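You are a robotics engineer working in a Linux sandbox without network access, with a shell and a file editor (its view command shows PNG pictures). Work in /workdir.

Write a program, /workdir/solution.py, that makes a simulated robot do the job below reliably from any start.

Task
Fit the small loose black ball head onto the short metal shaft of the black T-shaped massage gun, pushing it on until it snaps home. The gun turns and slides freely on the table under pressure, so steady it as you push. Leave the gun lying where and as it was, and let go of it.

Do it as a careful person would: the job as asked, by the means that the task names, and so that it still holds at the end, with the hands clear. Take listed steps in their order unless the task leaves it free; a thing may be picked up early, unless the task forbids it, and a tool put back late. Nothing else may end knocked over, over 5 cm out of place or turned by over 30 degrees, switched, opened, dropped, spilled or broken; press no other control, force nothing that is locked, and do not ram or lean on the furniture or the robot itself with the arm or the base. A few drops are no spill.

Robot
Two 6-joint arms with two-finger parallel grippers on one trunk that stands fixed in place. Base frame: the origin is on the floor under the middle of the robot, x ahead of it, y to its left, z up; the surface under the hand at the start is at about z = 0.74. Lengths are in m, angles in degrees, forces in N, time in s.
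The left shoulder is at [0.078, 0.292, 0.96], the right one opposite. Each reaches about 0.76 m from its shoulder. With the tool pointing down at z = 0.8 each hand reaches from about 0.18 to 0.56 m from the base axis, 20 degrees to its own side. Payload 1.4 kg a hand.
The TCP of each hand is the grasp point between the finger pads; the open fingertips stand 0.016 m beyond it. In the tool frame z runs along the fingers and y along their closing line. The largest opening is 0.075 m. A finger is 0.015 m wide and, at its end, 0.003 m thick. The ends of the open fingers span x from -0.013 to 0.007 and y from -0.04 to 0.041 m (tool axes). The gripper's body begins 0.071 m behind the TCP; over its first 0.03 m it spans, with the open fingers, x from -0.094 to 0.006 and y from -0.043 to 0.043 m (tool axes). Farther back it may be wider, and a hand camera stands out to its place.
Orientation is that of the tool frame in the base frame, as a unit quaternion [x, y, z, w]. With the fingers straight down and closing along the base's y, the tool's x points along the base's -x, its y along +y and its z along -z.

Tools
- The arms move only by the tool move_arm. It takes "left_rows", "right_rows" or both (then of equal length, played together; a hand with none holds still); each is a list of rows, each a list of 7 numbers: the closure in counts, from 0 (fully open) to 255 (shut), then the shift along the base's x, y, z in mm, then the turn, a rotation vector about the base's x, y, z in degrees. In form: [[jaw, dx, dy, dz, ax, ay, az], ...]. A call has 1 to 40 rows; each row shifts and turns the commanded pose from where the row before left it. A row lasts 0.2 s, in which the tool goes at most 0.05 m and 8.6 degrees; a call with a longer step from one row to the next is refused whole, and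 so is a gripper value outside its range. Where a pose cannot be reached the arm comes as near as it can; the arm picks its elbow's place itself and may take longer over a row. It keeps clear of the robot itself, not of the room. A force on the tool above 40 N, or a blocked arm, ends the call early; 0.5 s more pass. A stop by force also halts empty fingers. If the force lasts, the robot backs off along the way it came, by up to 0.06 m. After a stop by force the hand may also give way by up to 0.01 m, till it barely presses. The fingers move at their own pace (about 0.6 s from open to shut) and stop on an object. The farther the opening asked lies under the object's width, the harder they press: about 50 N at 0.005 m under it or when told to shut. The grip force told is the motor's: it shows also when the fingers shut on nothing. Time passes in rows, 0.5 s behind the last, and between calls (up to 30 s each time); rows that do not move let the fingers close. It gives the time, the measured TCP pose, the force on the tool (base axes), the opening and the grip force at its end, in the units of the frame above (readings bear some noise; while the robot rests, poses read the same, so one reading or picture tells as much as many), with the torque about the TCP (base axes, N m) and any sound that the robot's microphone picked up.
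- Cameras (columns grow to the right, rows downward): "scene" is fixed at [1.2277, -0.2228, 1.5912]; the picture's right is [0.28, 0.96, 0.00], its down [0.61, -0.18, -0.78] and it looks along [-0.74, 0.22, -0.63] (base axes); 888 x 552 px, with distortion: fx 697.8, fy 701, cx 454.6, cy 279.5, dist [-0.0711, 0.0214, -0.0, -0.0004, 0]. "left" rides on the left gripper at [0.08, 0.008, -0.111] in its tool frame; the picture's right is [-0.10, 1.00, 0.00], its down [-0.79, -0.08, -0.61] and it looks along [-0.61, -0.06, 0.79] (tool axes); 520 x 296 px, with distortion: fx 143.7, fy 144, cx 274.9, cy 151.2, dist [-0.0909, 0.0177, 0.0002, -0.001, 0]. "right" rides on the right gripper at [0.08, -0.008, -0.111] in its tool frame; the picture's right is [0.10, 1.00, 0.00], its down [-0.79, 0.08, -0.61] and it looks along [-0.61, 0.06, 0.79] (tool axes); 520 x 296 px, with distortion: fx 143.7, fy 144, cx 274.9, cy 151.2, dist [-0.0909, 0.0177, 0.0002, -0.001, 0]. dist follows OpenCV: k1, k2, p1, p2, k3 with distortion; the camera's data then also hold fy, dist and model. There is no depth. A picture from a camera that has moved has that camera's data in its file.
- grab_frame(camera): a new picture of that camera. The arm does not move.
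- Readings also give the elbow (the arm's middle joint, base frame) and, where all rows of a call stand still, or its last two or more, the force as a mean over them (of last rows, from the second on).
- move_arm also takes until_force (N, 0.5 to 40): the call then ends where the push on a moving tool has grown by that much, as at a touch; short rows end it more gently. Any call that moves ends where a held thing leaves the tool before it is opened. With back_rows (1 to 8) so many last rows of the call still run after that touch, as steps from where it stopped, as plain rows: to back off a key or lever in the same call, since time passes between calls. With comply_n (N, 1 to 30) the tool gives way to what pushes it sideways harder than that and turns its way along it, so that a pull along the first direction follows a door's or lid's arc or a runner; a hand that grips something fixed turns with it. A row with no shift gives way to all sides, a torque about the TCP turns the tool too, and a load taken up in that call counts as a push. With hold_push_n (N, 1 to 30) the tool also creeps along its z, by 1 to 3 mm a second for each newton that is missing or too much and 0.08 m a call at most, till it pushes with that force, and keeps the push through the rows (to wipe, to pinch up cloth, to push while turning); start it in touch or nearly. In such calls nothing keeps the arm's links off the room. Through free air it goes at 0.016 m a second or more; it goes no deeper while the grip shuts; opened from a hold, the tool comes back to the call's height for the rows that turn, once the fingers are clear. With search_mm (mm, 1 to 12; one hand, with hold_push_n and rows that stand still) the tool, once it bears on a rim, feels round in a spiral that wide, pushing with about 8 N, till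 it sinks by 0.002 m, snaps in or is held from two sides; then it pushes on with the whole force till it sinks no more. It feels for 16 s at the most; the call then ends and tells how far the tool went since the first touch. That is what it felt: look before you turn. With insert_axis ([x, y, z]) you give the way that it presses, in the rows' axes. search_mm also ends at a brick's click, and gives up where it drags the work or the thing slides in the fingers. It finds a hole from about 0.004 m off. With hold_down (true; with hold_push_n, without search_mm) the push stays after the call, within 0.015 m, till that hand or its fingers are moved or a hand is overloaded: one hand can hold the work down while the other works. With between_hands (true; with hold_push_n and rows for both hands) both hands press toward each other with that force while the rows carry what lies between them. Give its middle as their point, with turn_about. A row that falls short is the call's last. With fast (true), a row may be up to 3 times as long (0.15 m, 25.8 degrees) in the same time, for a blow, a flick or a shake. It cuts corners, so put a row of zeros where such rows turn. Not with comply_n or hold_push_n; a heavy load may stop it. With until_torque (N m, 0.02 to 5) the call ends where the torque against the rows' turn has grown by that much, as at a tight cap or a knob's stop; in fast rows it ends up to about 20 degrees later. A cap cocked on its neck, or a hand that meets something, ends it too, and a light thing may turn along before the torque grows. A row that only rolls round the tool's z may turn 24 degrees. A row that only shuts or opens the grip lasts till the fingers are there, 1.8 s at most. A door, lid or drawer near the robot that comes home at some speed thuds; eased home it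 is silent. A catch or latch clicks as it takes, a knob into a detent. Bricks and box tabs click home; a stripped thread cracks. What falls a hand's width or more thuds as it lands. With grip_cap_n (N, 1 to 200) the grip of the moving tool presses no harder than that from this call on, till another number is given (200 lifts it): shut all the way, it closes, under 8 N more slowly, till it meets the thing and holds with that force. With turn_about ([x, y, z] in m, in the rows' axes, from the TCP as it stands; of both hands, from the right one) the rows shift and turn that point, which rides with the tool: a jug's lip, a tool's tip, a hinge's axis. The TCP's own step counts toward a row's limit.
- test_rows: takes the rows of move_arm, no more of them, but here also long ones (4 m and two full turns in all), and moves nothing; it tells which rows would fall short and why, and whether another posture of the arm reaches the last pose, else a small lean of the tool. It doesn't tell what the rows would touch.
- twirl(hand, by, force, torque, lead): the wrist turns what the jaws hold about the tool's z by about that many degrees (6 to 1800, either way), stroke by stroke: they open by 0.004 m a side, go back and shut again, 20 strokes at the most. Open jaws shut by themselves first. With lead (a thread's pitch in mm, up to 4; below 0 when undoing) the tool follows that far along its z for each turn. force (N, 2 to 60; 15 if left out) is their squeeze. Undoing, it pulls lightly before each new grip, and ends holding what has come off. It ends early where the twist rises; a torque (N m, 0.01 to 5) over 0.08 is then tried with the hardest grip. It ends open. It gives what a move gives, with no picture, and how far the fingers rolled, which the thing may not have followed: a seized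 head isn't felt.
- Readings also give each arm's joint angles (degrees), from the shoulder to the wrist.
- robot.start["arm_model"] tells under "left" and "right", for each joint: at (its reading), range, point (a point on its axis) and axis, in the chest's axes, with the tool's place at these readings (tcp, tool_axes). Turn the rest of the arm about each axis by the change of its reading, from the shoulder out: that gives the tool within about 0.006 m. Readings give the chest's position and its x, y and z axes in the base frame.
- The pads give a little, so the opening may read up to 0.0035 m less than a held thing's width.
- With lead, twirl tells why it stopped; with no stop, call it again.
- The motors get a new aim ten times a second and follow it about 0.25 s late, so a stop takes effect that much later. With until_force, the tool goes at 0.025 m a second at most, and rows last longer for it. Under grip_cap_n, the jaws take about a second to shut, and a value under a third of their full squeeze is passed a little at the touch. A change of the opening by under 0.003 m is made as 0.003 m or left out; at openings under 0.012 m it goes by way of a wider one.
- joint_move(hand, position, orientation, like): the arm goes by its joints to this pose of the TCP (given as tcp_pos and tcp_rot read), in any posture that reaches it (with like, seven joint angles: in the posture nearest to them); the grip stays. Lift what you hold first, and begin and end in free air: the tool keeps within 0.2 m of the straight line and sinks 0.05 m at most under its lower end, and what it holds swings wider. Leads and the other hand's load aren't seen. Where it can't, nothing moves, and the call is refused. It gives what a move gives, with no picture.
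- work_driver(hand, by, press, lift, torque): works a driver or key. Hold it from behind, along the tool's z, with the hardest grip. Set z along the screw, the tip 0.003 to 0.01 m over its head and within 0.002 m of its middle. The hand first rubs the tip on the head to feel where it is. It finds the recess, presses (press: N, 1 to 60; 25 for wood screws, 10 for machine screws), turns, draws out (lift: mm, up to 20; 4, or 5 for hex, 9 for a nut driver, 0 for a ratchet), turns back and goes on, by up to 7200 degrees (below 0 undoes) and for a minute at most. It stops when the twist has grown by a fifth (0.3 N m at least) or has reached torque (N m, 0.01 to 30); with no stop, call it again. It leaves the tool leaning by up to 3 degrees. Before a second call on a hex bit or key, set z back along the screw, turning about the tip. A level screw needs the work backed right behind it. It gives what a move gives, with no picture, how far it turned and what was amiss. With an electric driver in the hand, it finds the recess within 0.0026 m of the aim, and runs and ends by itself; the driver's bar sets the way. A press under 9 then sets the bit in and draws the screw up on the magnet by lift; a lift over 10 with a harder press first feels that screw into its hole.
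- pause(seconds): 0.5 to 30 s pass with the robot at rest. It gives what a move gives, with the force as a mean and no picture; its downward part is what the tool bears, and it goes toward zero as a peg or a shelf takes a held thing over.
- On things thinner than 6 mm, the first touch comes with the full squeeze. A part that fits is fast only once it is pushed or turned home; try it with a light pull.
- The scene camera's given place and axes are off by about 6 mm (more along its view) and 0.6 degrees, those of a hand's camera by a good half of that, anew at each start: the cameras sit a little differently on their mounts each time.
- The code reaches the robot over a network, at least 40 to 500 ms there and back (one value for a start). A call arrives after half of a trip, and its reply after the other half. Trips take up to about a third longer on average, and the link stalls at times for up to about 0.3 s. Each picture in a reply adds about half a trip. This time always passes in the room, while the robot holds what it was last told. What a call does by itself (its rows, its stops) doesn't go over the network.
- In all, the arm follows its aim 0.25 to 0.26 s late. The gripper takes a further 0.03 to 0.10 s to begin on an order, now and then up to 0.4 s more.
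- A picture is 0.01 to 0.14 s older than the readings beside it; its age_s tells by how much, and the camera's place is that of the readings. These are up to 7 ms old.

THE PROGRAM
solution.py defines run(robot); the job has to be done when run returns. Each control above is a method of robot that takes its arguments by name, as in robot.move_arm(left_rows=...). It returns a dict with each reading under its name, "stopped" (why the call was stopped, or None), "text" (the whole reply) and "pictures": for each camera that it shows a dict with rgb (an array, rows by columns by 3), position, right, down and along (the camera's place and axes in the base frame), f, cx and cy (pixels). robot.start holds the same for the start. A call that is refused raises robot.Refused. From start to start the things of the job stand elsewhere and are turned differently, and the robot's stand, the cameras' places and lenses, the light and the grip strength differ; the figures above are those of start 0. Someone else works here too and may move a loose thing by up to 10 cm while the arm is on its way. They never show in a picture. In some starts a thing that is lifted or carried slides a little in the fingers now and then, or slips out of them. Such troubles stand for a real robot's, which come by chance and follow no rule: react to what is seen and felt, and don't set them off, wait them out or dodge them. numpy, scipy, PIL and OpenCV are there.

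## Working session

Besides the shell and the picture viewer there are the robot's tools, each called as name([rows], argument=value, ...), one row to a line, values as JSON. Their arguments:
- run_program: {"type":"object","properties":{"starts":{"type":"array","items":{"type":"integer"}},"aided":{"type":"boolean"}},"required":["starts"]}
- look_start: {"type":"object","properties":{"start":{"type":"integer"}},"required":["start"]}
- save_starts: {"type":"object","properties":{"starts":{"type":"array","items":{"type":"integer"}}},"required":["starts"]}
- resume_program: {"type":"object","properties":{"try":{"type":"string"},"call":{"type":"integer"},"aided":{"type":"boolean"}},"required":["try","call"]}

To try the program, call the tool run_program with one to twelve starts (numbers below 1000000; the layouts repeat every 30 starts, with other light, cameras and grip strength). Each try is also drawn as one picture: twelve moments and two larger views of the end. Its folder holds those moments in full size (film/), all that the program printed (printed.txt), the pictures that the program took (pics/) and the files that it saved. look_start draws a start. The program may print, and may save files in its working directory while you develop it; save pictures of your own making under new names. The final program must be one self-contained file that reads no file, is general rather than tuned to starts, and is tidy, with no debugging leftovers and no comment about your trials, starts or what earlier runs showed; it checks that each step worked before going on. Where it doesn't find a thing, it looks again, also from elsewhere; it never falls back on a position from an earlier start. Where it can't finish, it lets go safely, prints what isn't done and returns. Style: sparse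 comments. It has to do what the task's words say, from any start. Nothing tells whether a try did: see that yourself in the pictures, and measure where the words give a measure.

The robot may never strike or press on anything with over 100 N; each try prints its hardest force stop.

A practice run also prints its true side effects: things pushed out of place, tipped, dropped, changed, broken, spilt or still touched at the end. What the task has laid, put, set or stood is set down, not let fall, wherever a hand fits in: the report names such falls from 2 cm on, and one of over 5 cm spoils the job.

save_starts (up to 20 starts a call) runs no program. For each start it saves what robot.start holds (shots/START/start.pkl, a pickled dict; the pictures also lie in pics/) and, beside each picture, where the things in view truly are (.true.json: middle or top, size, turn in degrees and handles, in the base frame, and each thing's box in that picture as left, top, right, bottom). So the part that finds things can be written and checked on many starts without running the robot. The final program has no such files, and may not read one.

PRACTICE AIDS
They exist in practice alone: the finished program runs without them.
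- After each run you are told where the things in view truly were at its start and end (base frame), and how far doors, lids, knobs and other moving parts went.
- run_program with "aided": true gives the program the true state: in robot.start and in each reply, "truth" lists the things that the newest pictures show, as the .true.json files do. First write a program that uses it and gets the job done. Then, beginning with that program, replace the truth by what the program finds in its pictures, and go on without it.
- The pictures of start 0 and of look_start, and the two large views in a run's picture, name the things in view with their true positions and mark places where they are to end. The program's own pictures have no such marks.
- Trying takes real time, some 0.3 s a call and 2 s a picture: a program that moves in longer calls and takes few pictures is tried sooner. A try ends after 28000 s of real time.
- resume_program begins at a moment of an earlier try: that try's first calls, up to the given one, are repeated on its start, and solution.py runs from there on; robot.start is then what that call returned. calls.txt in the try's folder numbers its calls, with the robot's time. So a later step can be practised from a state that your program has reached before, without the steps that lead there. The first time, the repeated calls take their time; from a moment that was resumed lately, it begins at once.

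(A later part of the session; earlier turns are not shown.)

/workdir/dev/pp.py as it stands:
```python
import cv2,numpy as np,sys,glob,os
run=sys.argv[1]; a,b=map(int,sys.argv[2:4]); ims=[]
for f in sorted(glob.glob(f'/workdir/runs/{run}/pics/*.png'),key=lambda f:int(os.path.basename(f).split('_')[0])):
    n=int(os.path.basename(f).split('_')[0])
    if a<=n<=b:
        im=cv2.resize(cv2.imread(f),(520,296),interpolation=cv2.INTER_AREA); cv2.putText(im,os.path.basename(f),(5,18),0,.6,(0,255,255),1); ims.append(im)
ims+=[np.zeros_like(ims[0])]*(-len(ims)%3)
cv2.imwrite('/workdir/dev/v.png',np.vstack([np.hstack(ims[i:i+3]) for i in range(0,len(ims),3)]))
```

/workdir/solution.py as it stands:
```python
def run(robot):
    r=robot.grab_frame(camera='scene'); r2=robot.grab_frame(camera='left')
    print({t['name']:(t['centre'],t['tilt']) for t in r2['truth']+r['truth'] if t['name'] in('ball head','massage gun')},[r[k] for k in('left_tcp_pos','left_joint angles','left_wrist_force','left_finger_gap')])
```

View /workdir/dev/v.png

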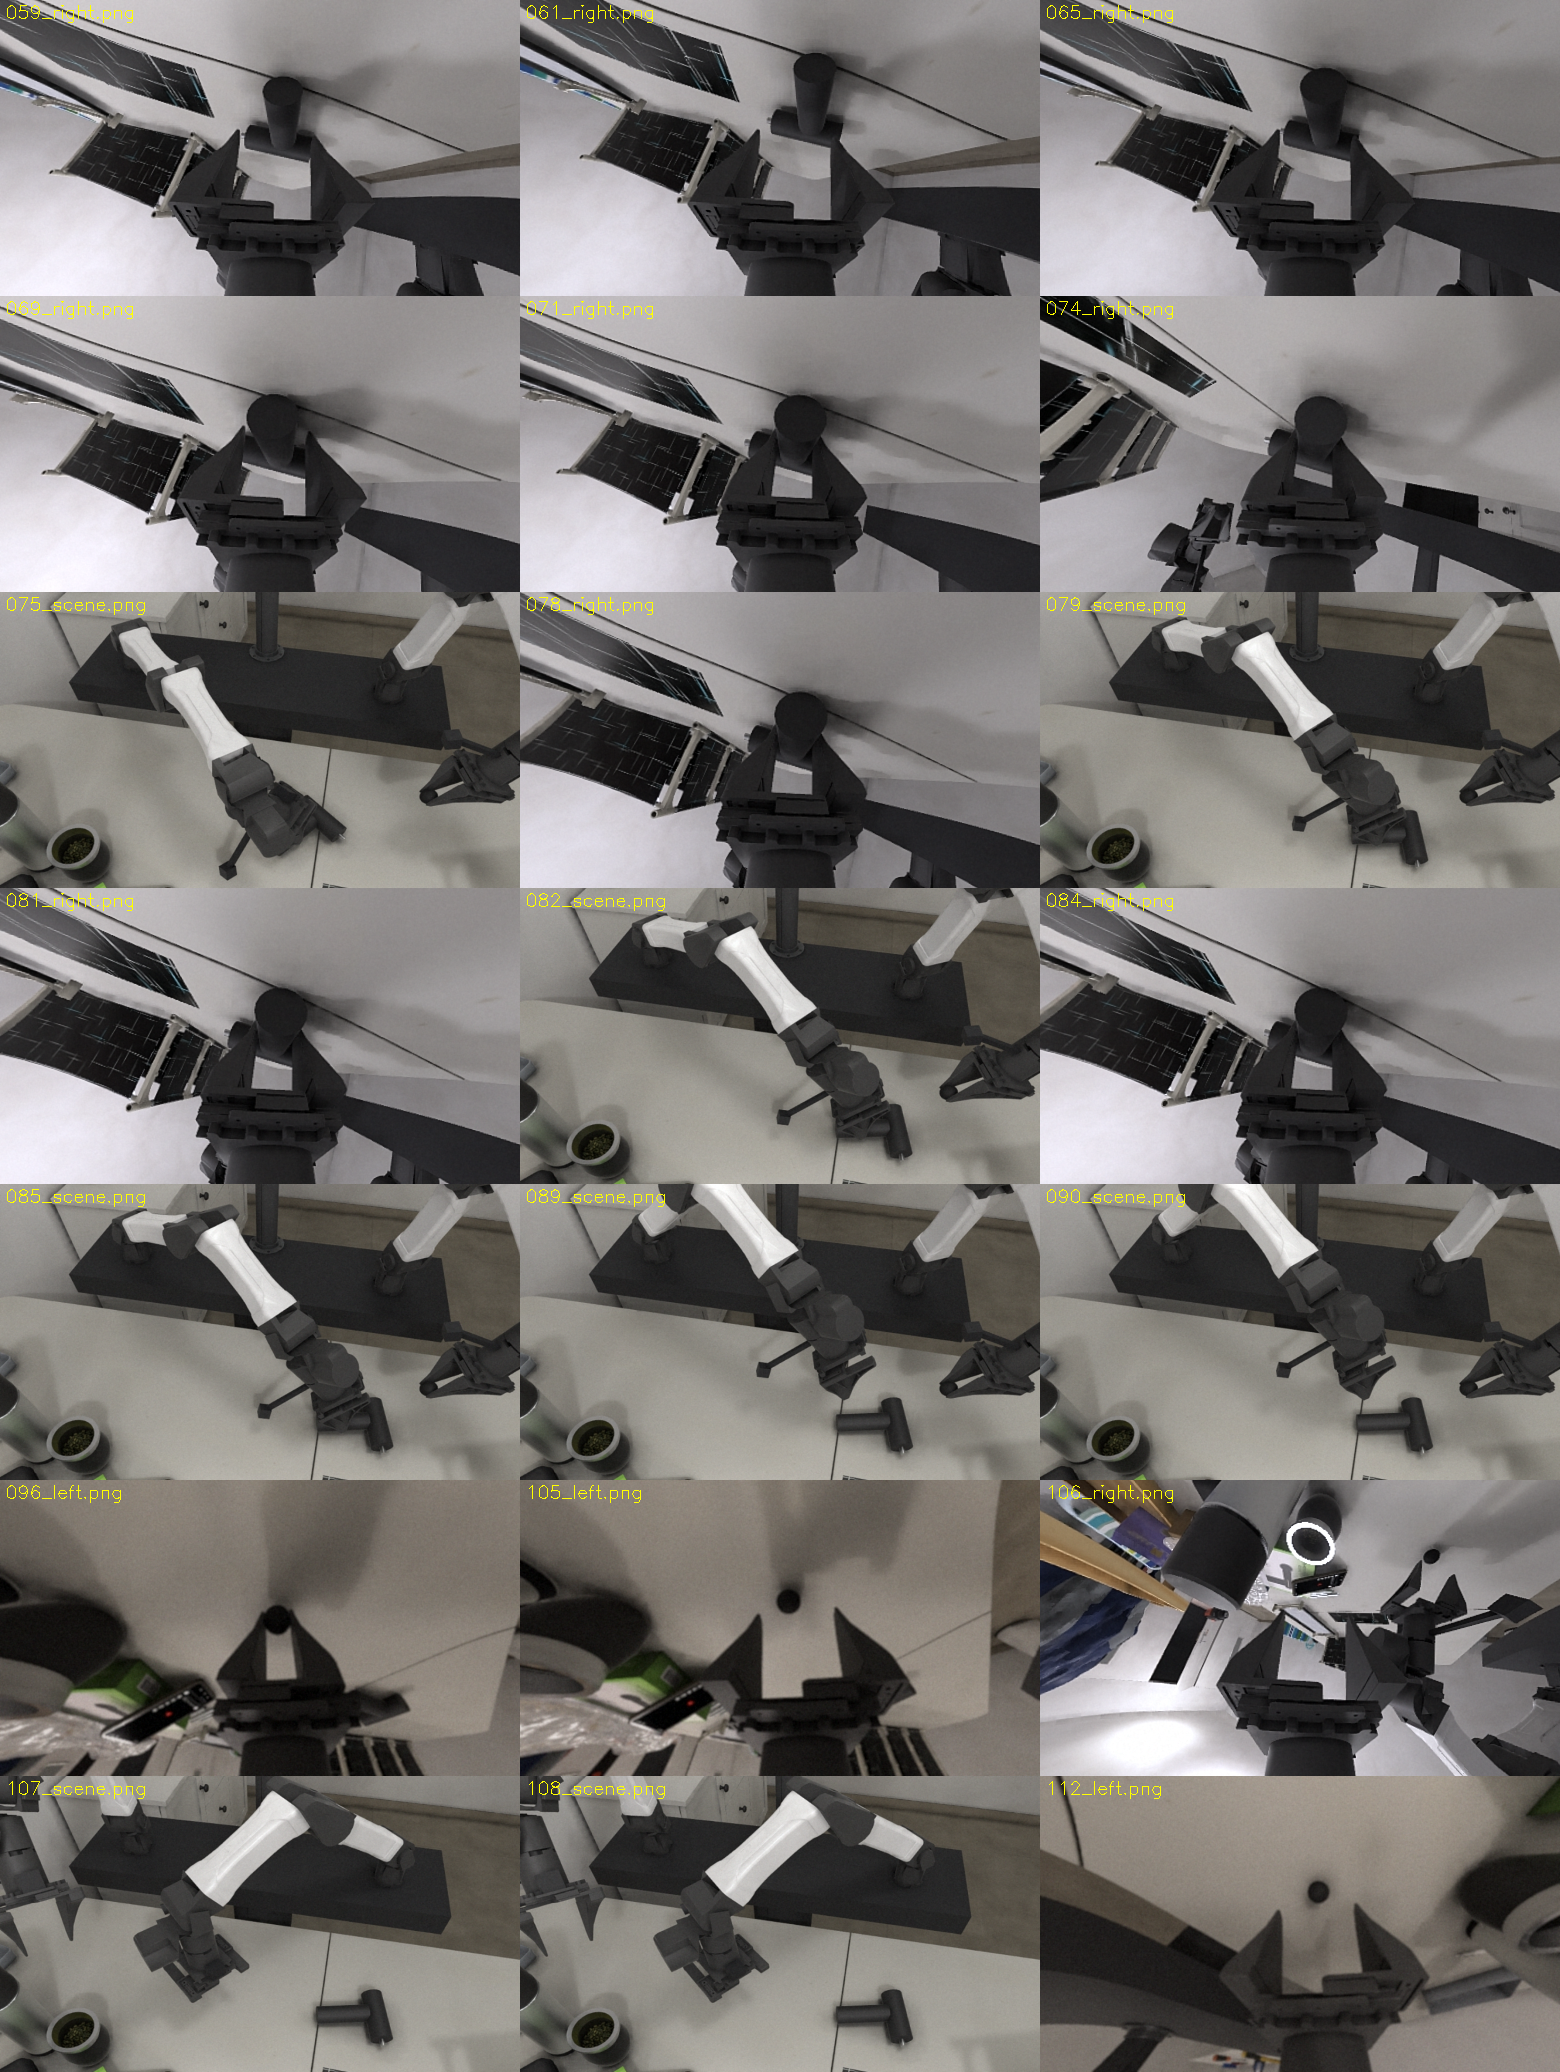

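```bash
cd /workdir; cat > dev/probe.py <<'EOF'
import pickle
def run(robot):
    s=robot.start; r=robot.pause(seconds=0.5); T=[]
    for c in('scene','left','right'): T+=robot.grab_frame(camera=c)['truth']
    pickle.dump((s,r,T),open('probe.pkl','wb'))
    print({t['name']:(t['centre'],t['tilt'],t['yaw']) for t in T if t['name'] in('ball head','massage gun')},s.get('stopped'),[k for k in s if 'reach' in k])
EOF
printf "import sys; sys.path.insert(0,'/workdir/dev')\nfrom probe import run\n" > solution.py
```

```text
(no output)
```

resume_program(try="054_start130", call=58, aided=true)

```text
start 130: the program ran to its end; ended at 112 s after 4 calls; force stops 0; side effects: massage gun was pushed out of place; gun head is still touched; massage gun is still touched; picture: runs/058_start130/film.png
truly, at the start (base frame, m): massage gun middle [0.412, 0.183, 0.76], turned 13.0 degrees; ball head middle [0.37, -0.06, 0.755], turned -90.0 degrees; flat side panel middle [0.615, 0.269, 0.74], its own corners [[0.509, 0.327, 0.74], [0.507, 0.215, 0.74], [0.722, 0.211, 0.74], [0.724, 0.323, 0.74]], 100% lying open; mate cup middle [0.558, -0.217, 0.788], turned -90.0 degrees; inner tier steel tube middle [0.567, 0.552, 0.951], turned -164.0 degrees; panel sleeve middle [0.566, 0.556, 0.951], turned -164.0 degrees; inner tier side panel middle [0.566, 0.556, 0.85], its own corners [[0.55, 0.61, 0.758], [0.582, 0.502, 0.758], [0.582, 0.502, 0.942], [0.55, 0.61, 0.942]], 5% lying open; flask cup middle [0.558, -0.315, 0.972], turned -70.0 degrees; phone middle [0.647, -0.07, 0.79], turned -130.0 degrees; vacuum flask middle [0.558, -0.315, 0.857], turned -70.0 degrees; flat side panel middle [0.676, 0.261, 0.741], its own corners [[0.572, 0.323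, 0.741], [0.565, 0.212, 0.741], [0.78, 0.198, 0.74], [0.787, 0.31, 0.74]], 100% lying open; panel sleeve middle [0.566, 0.556, 0.748], turned -164.0 degrees
truly, at the end (base frame, m): massage gun middle [0.416, 0.168, 0.761], turned 52.0 degrees; ball head middle [0.378, 0.358, 0.908], turned -30.0 degrees; flat side panel middle [0.615, 0.269, 0.74], its own corners [[0.509, 0.327, 0.74], [0.507, 0.215, 0.74], [0.722, 0.211, 0.74], [0.724, 0.323, 0.74]], 100% lying open; inner tier steel tube middle [0.567, 0.552, 0.951], turned -164.0 degrees; panel sleeve middle [0.566, 0.556, 0.951], turned -164.0 degrees; flat side panel middle [0.676, 0.261, 0.741], its own corners [[0.572, 0.323, 0.741], [0.565, 0.212, 0.741], [0.78, 0.198, 0.74], [0.787, 0.31, 0.74]], 100% lying open; inner tier side panel middle [0.566, 0.556, 0.85], its own corners [[0.55, 0.61, 0.758], [0.582, 0.502, 0.758], [0.582, 0.502, 0.942], [0.55, 0.61, 0.942]], 5% lying open; phone middle [0.647, -0.07, 0.79], turned -130.0 degrees; panel sleeve middle [0.566, 0.556, 0.748], turned -164.0 degrees; mate cup middle [0.558, -0.217, 0.788], turned -90.0 degrees; panel sleeve middle [0.518, 0.721, 0.951], turned -164.0 degrees; middle tier side panel middle [0.518, 0.721, 0.85], its own corners [[0.502, 0.775, 0.758], [0.534, 0.667, 0.758], [0.534, 0.667, 0.942], [0.502, 0.775, 0.942]], 6% lying open; green carton middle [0.733, -0.138, 0.767], turned -130.0 degrees; carton lid middle [0.733, -0.138, 0.795], turned to -0.0 degrees (shut 0.0, open 170.0); panel sleeve middle [0.518, 0.721, 0.748], turned -164.0 degrees; rack shelf middle [0.786, 0.526, 0.85], turned -164.0 degrees
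truly, parts that move: carton lid turns from 0 (shut) to 170 (open) degrees: -0 at the start, -0 to -0 on the way, -0 at the end
{'massage gun': ([0.416, 0.168, 0.761], 1, 52.0), 'ball head': ([0.378, 0.358, 0.908], 1, -30.0)} None []
```

resume_program(try="054_start130", call=83, aided=true)

```text
start 130: the program ran to its end; ended at 154 s after 4 calls; force stops 0; side effects: gun head is still touched; picture: runs/059_start130/film.png
truly, at the start (base frame, m): massage gun middle [0.412, 0.183, 0.76], turned 13.0 degrees; ball head middle [0.37, -0.06, 0.755], turned -90.0 degrees; flat side panel middle [0.615, 0.269, 0.74], its own corners [[0.509, 0.327, 0.74], [0.507, 0.215, 0.74], [0.722, 0.211, 0.74], [0.724, 0.323, 0.74]], 100% lying open; mate cup middle [0.558, -0.217, 0.788], turned -90.0 degrees; inner tier steel tube middle [0.567, 0.552, 0.951], turned -164.0 degrees; panel sleeve middle [0.566, 0.556, 0.951], turned -164.0 degrees; inner tier side panel middle [0.566, 0.556, 0.85], its own corners [[0.55, 0.61, 0.758], [0.582, 0.502, 0.758], [0.582, 0.502, 0.942], [0.55, 0.61, 0.942]], 5% lying open; flask cup middle [0.558, -0.315, 0.972], turned -70.0 degrees; phone middle [0.647, -0.07, 0.79], turned -130.0 degrees; vacuum flask middle [0.558, -0.315, 0.857], turned -70.0 degrees; flat side panel middle [0.676, 0.261, 0.741], its own corners [[0.572, 0.323, 0.741], [0.565, 0.212, 0.741], [0.78, 0.198, 0.74], [0.787, 0.31, 0.74]], 100% lying open; panel sleeve middle [0.566, 0.556, 0.748], turned -164.0 degrees
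truly, at the end (base frame, m): massage gun middle [0.405, 0.258, 0.76], turned 12.0 degrees; ball head middle [0.373, -0.06, 0.755], turned -86.0 degrees; flask cup middle [0.558, -0.315, 0.972], turned -70.0 degrees; vacuum flask middle [0.558, -0.315, 0.857], turned -70.0 degrees; mate cup middle [0.558, -0.217, 0.788], turned -90.0 degrees; phone middle [0.647, -0.07, 0.79], turned -130.0 degrees; black case middle [0.695, -0.316, 0.767], turned -130.0 degrees; carton lid middle [0.733, -0.138, 0.795], turned to -0.0 degrees (shut 0.0, open 170.0); green carton middle [0.733, -0.138, 0.767], turned -130.0 degrees; loose steel tube middle [0.729, 0.053, 0.745], turned -90.0 degrees; loose steel tube middle [0.741, 0.028, 0.745], turned -92.0 degrees; instruction leaflet middle [0.796, -0.236, 0.794], its own corners [[0.831, -0.109, 0.804], [0.678, -0.294, 0.806], [0.763, -0.363, 0.8], [0.913, -0.178, 0.779]], 100% lying open; loose steel tube middle [0.775, 0.008, 0.745], turned -92.0 degrees; flat side panel middle [0.615, 0.269, 0.74], its own corners [[0.509, 0.327, 0.74], [0.507, 0.215, 0.74], [0.722, 0.211, 0.74], [0.724, 0.323, 0.74]], 100% lying open; loose steel tube middle [0.77, 0.04, 0.745], turned -92.0 degrees; parts tray middle [0.47, -0.57, 0.757], turned -10.0 degrees
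truly, parts that move: carton lid turns from 0 (shut) to 170 (open) degrees: -0 at the start, -0 to -0 on the way, -0 at the end
{'massage gun': ([0.405, 0.258, 0.76], 1, 12.0), 'ball head': ([0.373, -0.06, 0.755], 30, -86.0)} None []
```

resume_program(try="054_start130", call=86, aided=true)

```text
start 130: the program ran to its end; ended at 158 s after 4 calls; force stops 0; side effects: none; picture: runs/060_start130/film.png
truly, at the start (base frame, m): massage gun middle [0.412, 0.183, 0.76], turned 13.0 degrees; ball head middle [0.37, -0.06, 0.755], turned -90.0 degrees; flat side panel middle [0.615, 0.269, 0.74], its own corners [[0.509, 0.327, 0.74], [0.507, 0.215, 0.74], [0.722, 0.211, 0.74], [0.724, 0.323, 0.74]], 100% lying open; mate cup middle [0.558, -0.217, 0.788], turned -90.0 degrees; inner tier steel tube middle [0.567, 0.552, 0.951], turned -164.0 degrees; panel sleeve middle [0.566, 0.556, 0.951], turned -164.0 degrees; inner tier side panel middle [0.566, 0.556, 0.85], its own corners [[0.55, 0.61, 0.758], [0.582, 0.502, 0.758], [0.582, 0.502, 0.942], [0.55, 0.61, 0.942]], 5% lying open; flask cup middle [0.558, -0.315, 0.972], turned -70.0 degrees; phone middle [0.647, -0.07, 0.79], turned -130.0 degrees; vacuum flask middle [0.558, -0.315, 0.857], turned -70.0 degrees; flat side panel middle [0.676, 0.261, 0.741], its own corners [[0.572, 0.323, 0.741], [0.565, 0.212, 0.741], [0.78, 0.198, 0.74], [0.787, 0.31, 0.74]], 100% lying open; panel sleeve middle [0.566, 0.556, 0.748], turned -164.0 degrees
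truly, at the end (base frame, m): massage gun middle [0.405, 0.258, 0.76], turned 12.0 degrees; ball head middle [0.375, -0.061, 0.754], turned -91.0 degrees; flask cup middle [0.558, -0.315, 0.972], turned -70.0 degrees; vacuum flask middle [0.558, -0.315, 0.857], turned -70.0 degrees; mate cup middle [0.558, -0.217, 0.788], turned -90.0 degrees; phone middle [0.647, -0.07, 0.79], turned -130.0 degrees; black case middle [0.695, -0.316, 0.767], turned -130.0 degrees; carton lid middle [0.733, -0.138, 0.795], turned to -0.0 degrees (shut 0.0, open 170.0); green carton middle [0.733, -0.138, 0.767], turned -130.0 degrees; instruction leaflet middle [0.796, -0.236, 0.794], its own corners [[0.831, -0.109, 0.804], [0.678, -0.294, 0.806], [0.763, -0.363, 0.8], [0.913, -0.178, 0.779]], 100% lying open; loose steel tube middle [0.729, 0.053, 0.745], turned -90.0 degrees; loose steel tube middle [0.741, 0.028, 0.745], turned -92.0 degrees; flat side panel middle [0.615, 0.269, 0.74], its own corners [[0.509, 0.327, 0.74], [0.507, 0.215, 0.74], [0.722, 0.211, 0.74], [0.724, 0.323, 0.74]], 100% lying open; parts tray middle [0.47, -0.57, 0.757], turned -10.0 degrees; loose steel tube middle [0.775, 0.008, 0.745], turned -92.0 degrees; loose steel tube middle [0.77, 0.04, 0.745], turned -92.0 degrees
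truly, parts that move: carton lid turns from 0 (shut) to 170 (open) degrees: -0 at the start, -0 to -0 on the way, -0 at the end
{'massage gun': ([0.405, 0.258, 0.76], 1, 12.0), 'ball head': ([0.375, -0.061, 0.754], 27, -91.0)} None []
```

```bash
cd /workdir; python - <<'EOF'
import glob,os
calls=[l.split() for l in open('runs/054_start130/calls.txt')]
g=[c for c in calls if c[3]=='grab_frame']
p=sorted([os.path.basename(f)[:-4] for f in glob.glob('runs/054_start130/pics/*.png')],key=lambda s:int(s.split('_')[0]))[3:]
print(len(g),len(p)); print(' '.join(f'{c[0]}={n}' for c,n in zip(g,p) if 85<int(c[0])<200))
EOF
python dev/pp.py 054_start130 113 176
```

```text
769 769
87=105_left 88=106_right 89=107_scene 90=108_scene 93=112_left 95=114_left 97=116_left 100=119_left 104=124_left 107=127_left 108=128_scene 112=133_right 115=136_right 118=140_right 120=142_right 122=144_left 123=145_right 124=146_scene 126=148_left 129=151_left 130=152_right 131=153_scene 135=157_left 136=158_right 138=160_left 139=161_right 141=163_left 142=164_right 144=167_left 145=168_right 147=170_left 148=171_right 150=173_left 151=174_right 153=177_left 154=178_right 155=179_scene 157=181_left 158=182_right 162=186_left 163=187_right 166=190_left 167=191_right 169=194_left 170=195_right 172=197_left 173=198_right 175=200_left 176=201_right 180=206_left 181=207_right 182=208_scene 184=210_left 185=211_right 186=212_scene 190=216_left 191=217_right 194=220_left 195=221_right 197=223_left 198=224_right
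```

View /workdir/dev/v.png

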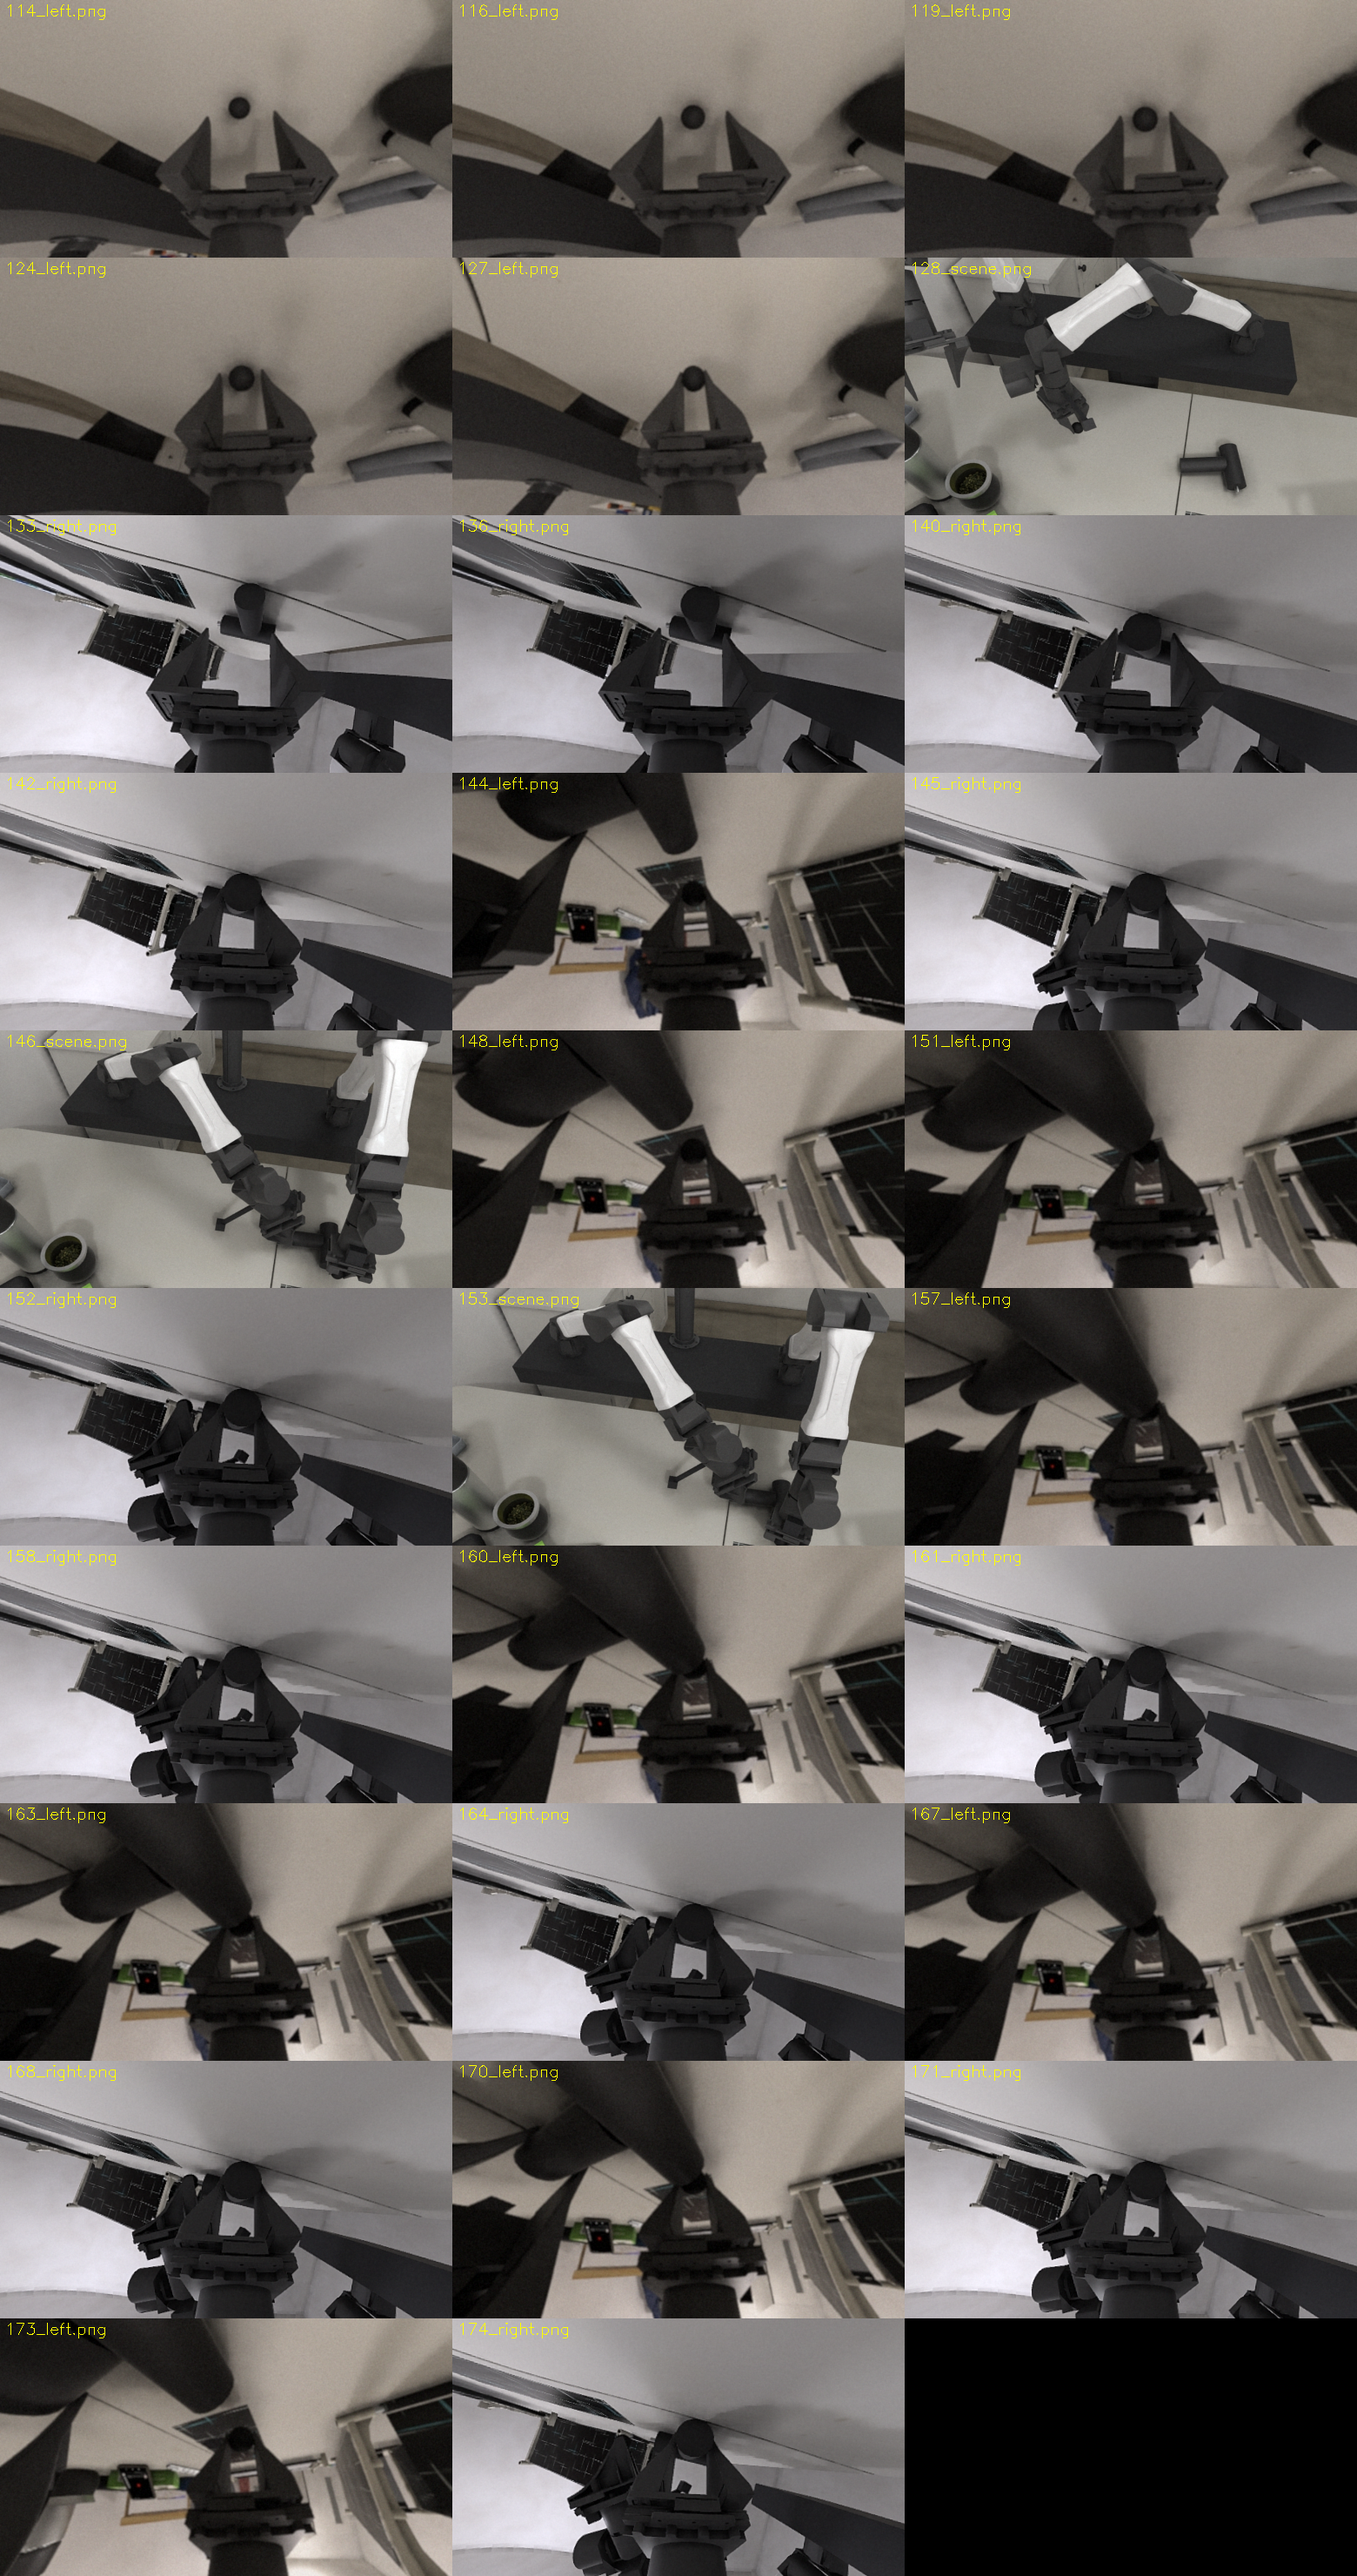

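```bash
cd /workdir; cat >> dev/probe.py <<'EOF'
    import numpy as np
    D={t['name']:t for t in T}; g,b=D['massage gun'],D['ball head']; a=np.radians(g['yaw']); G=np.array([[np.cos(a),-np.sin(a),0],[np.sin(a),np.cos(a),0],[0,0,1]])
    print('rel',((np.array(b['centre'])-g['centre'])@G-[.046,.047,.001]).round(4)*1000)
EOF
```

```text
(no output)
```

resume_program(try="054_start130", call=139, aided=true)

```text
start 130: the program ran to its end; ended at 238 s after 4 calls; force stops 0; side effects: gun head is still touched; massage gun is still touched; picture: runs/061_start130/film.png
truly, at the start (base frame, m): massage gun middle [0.412, 0.183, 0.76], turned 13.0 degrees; ball head middle [0.37, -0.06, 0.755], turned -90.0 degrees; flat side panel middle [0.615, 0.269, 0.74], its own corners [[0.509, 0.327, 0.74], [0.507, 0.215, 0.74], [0.722, 0.211, 0.74], [0.724, 0.323, 0.74]], 100% lying open; mate cup middle [0.558, -0.217, 0.788], turned -90.0 degrees; inner tier steel tube middle [0.567, 0.552, 0.951], turned -164.0 degrees; panel sleeve middle [0.566, 0.556, 0.951], turned -164.0 degrees; inner tier side panel middle [0.566, 0.556, 0.85], its own corners [[0.55, 0.61, 0.758], [0.582, 0.502, 0.758], [0.582, 0.502, 0.942], [0.55, 0.61, 0.942]], 5% lying open; flask cup middle [0.558, -0.315, 0.972], turned -70.0 degrees; phone middle [0.647, -0.07, 0.79], turned -130.0 degrees; vacuum flask middle [0.558, -0.315, 0.857], turned -70.0 degrees; flat side panel middle [0.676, 0.261, 0.741], its own corners [[0.572, 0.323, 0.741], [0.565, 0.212, 0.741], [0.78, 0.198, 0.74], [0.787, 0.31, 0.74]], 100% lying open; panel sleeve middle [0.566, 0.556, 0.748], turned -164.0 degrees
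truly, at the end (base frame, m): massage gun middle [0.411, 0.259, 0.76], turned 3.0 degrees; ball head middle [0.482, 0.31, 0.761], turned 15.0 degrees; flat side panel middle [0.615, 0.269, 0.74], its own corners [[0.509, 0.327, 0.74], [0.507, 0.215, 0.74], [0.722, 0.211, 0.74], [0.724, 0.323, 0.74]], 100% lying open; flat side panel middle [0.676, 0.261, 0.741], its own corners [[0.572, 0.323, 0.741], [0.565, 0.212, 0.741], [0.78, 0.198, 0.74], [0.787, 0.31, 0.74]], 100% lying open; inner tier steel tube middle [0.567, 0.552, 0.748], turned -164.0 degrees; panel sleeve middle [0.566, 0.556, 0.748], turned -164.0 degrees; inner tier side panel middle [0.566, 0.556, 0.85], its own corners [[0.55, 0.61, 0.758], [0.582, 0.502, 0.758], [0.582, 0.502, 0.942], [0.55, 0.61, 0.942]], 5% lying open; loose steel tube middle [0.729, 0.053, 0.745], turned -90.0 degrees; phone middle [0.647, -0.07, 0.79], turned -130.0 degrees; rack shelf middle [0.786, 0.526, 0.85], turned -164.0 degrees
truly, parts that move: carton lid turns from 0 (shut) to 170 (open) degrees: -0 at the start, -0 to -0 on the way, -0 at the end
{'massage gun': ([0.411, 0.259, 0.76], 1, 3.0), 'ball head': ([0.482, 0.31, 0.761], 13, 15.0)} None []
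rel [27.6  0.2  0. ]
```

resume_program(try="054_start130", call=167, aided=true)

```text
start 130: the program ran to its end; ended at 270 s after 4 calls; force stops 0; side effects: gun head is still touched; massage gun is still touched; picture: runs/062_start130/film.png
truly, at the start (base frame, m): massage gun middle [0.412, 0.183, 0.76], turned 13.0 degrees; ball head middle [0.37, -0.06, 0.755], turned -90.0 degrees; flat side panel middle [0.615, 0.269, 0.74], its own corners [[0.509, 0.327, 0.74], [0.507, 0.215, 0.74], [0.722, 0.211, 0.74], [0.724, 0.323, 0.74]], 100% lying open; mate cup middle [0.558, -0.217, 0.788], turned -90.0 degrees; inner tier steel tube middle [0.567, 0.552, 0.951], turned -164.0 degrees; panel sleeve middle [0.566, 0.556, 0.951], turned -164.0 degrees; inner tier side panel middle [0.566, 0.556, 0.85], its own corners [[0.55, 0.61, 0.758], [0.582, 0.502, 0.758], [0.582, 0.502, 0.942], [0.55, 0.61, 0.942]], 5% lying open; flask cup middle [0.558, -0.315, 0.972], turned -70.0 degrees; phone middle [0.647, -0.07, 0.79], turned -130.0 degrees; vacuum flask middle [0.558, -0.315, 0.857], turned -70.0 degrees; flat side panel middle [0.676, 0.261, 0.741], its own corners [[0.572, 0.323, 0.741], [0.565, 0.212, 0.741], [0.78, 0.198, 0.74], [0.787, 0.31, 0.74]], 100% lying open; panel sleeve middle [0.566, 0.556, 0.748], turned -164.0 degrees
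truly, at the end (base frame, m): massage gun middle [0.41, 0.26, 0.76], turned 3.0 degrees; ball head middle [0.48, 0.313, 0.765], turned 16.0 degrees; flat side panel middle [0.615, 0.269, 0.74], its own corners [[0.509, 0.327, 0.74], [0.507, 0.215, 0.74], [0.722, 0.211, 0.74], [0.724, 0.323, 0.74]], 100% lying open; flat side panel middle [0.676, 0.261, 0.741], its own corners [[0.572, 0.323, 0.741], [0.565, 0.212, 0.741], [0.78, 0.198, 0.74], [0.787, 0.31, 0.74]], 100% lying open; inner tier steel tube middle [0.567, 0.552, 0.748], turned -164.0 degrees; panel sleeve middle [0.566, 0.556, 0.748], turned -164.0 degrees; inner tier side panel middle [0.566, 0.556, 0.85], its own corners [[0.55, 0.61, 0.758], [0.582, 0.502, 0.758], [0.582, 0.502, 0.942], [0.55, 0.61, 0.942]], 5% lying open; loose steel tube middle [0.729, 0.053, 0.745], turned -90.0 degrees; phone middle [0.647, -0.07, 0.79], turned -130.0 degrees; rack shelf middle [0.786, 0.526, 0.85], turned -164.0 degrees; loose steel tube middle [0.741, 0.028, 0.745], turned -92.0 degrees; middle tier side panel middle [0.518, 0.721, 0.85], its own corners [[0.502, 0.775, 0.758], [0.534, 0.667, 0.758], [0.534, 0.667, 0.942], [0.502, 0.775, 0.942]], 6% lying open
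{'massage gun': ([0.41, 0.26, 0.76], 1, 3.0), 'ball head': ([0.48, 0.313, 0.765], 14, 16.0)} None []
rel [26.7  2.3  4. ]
```

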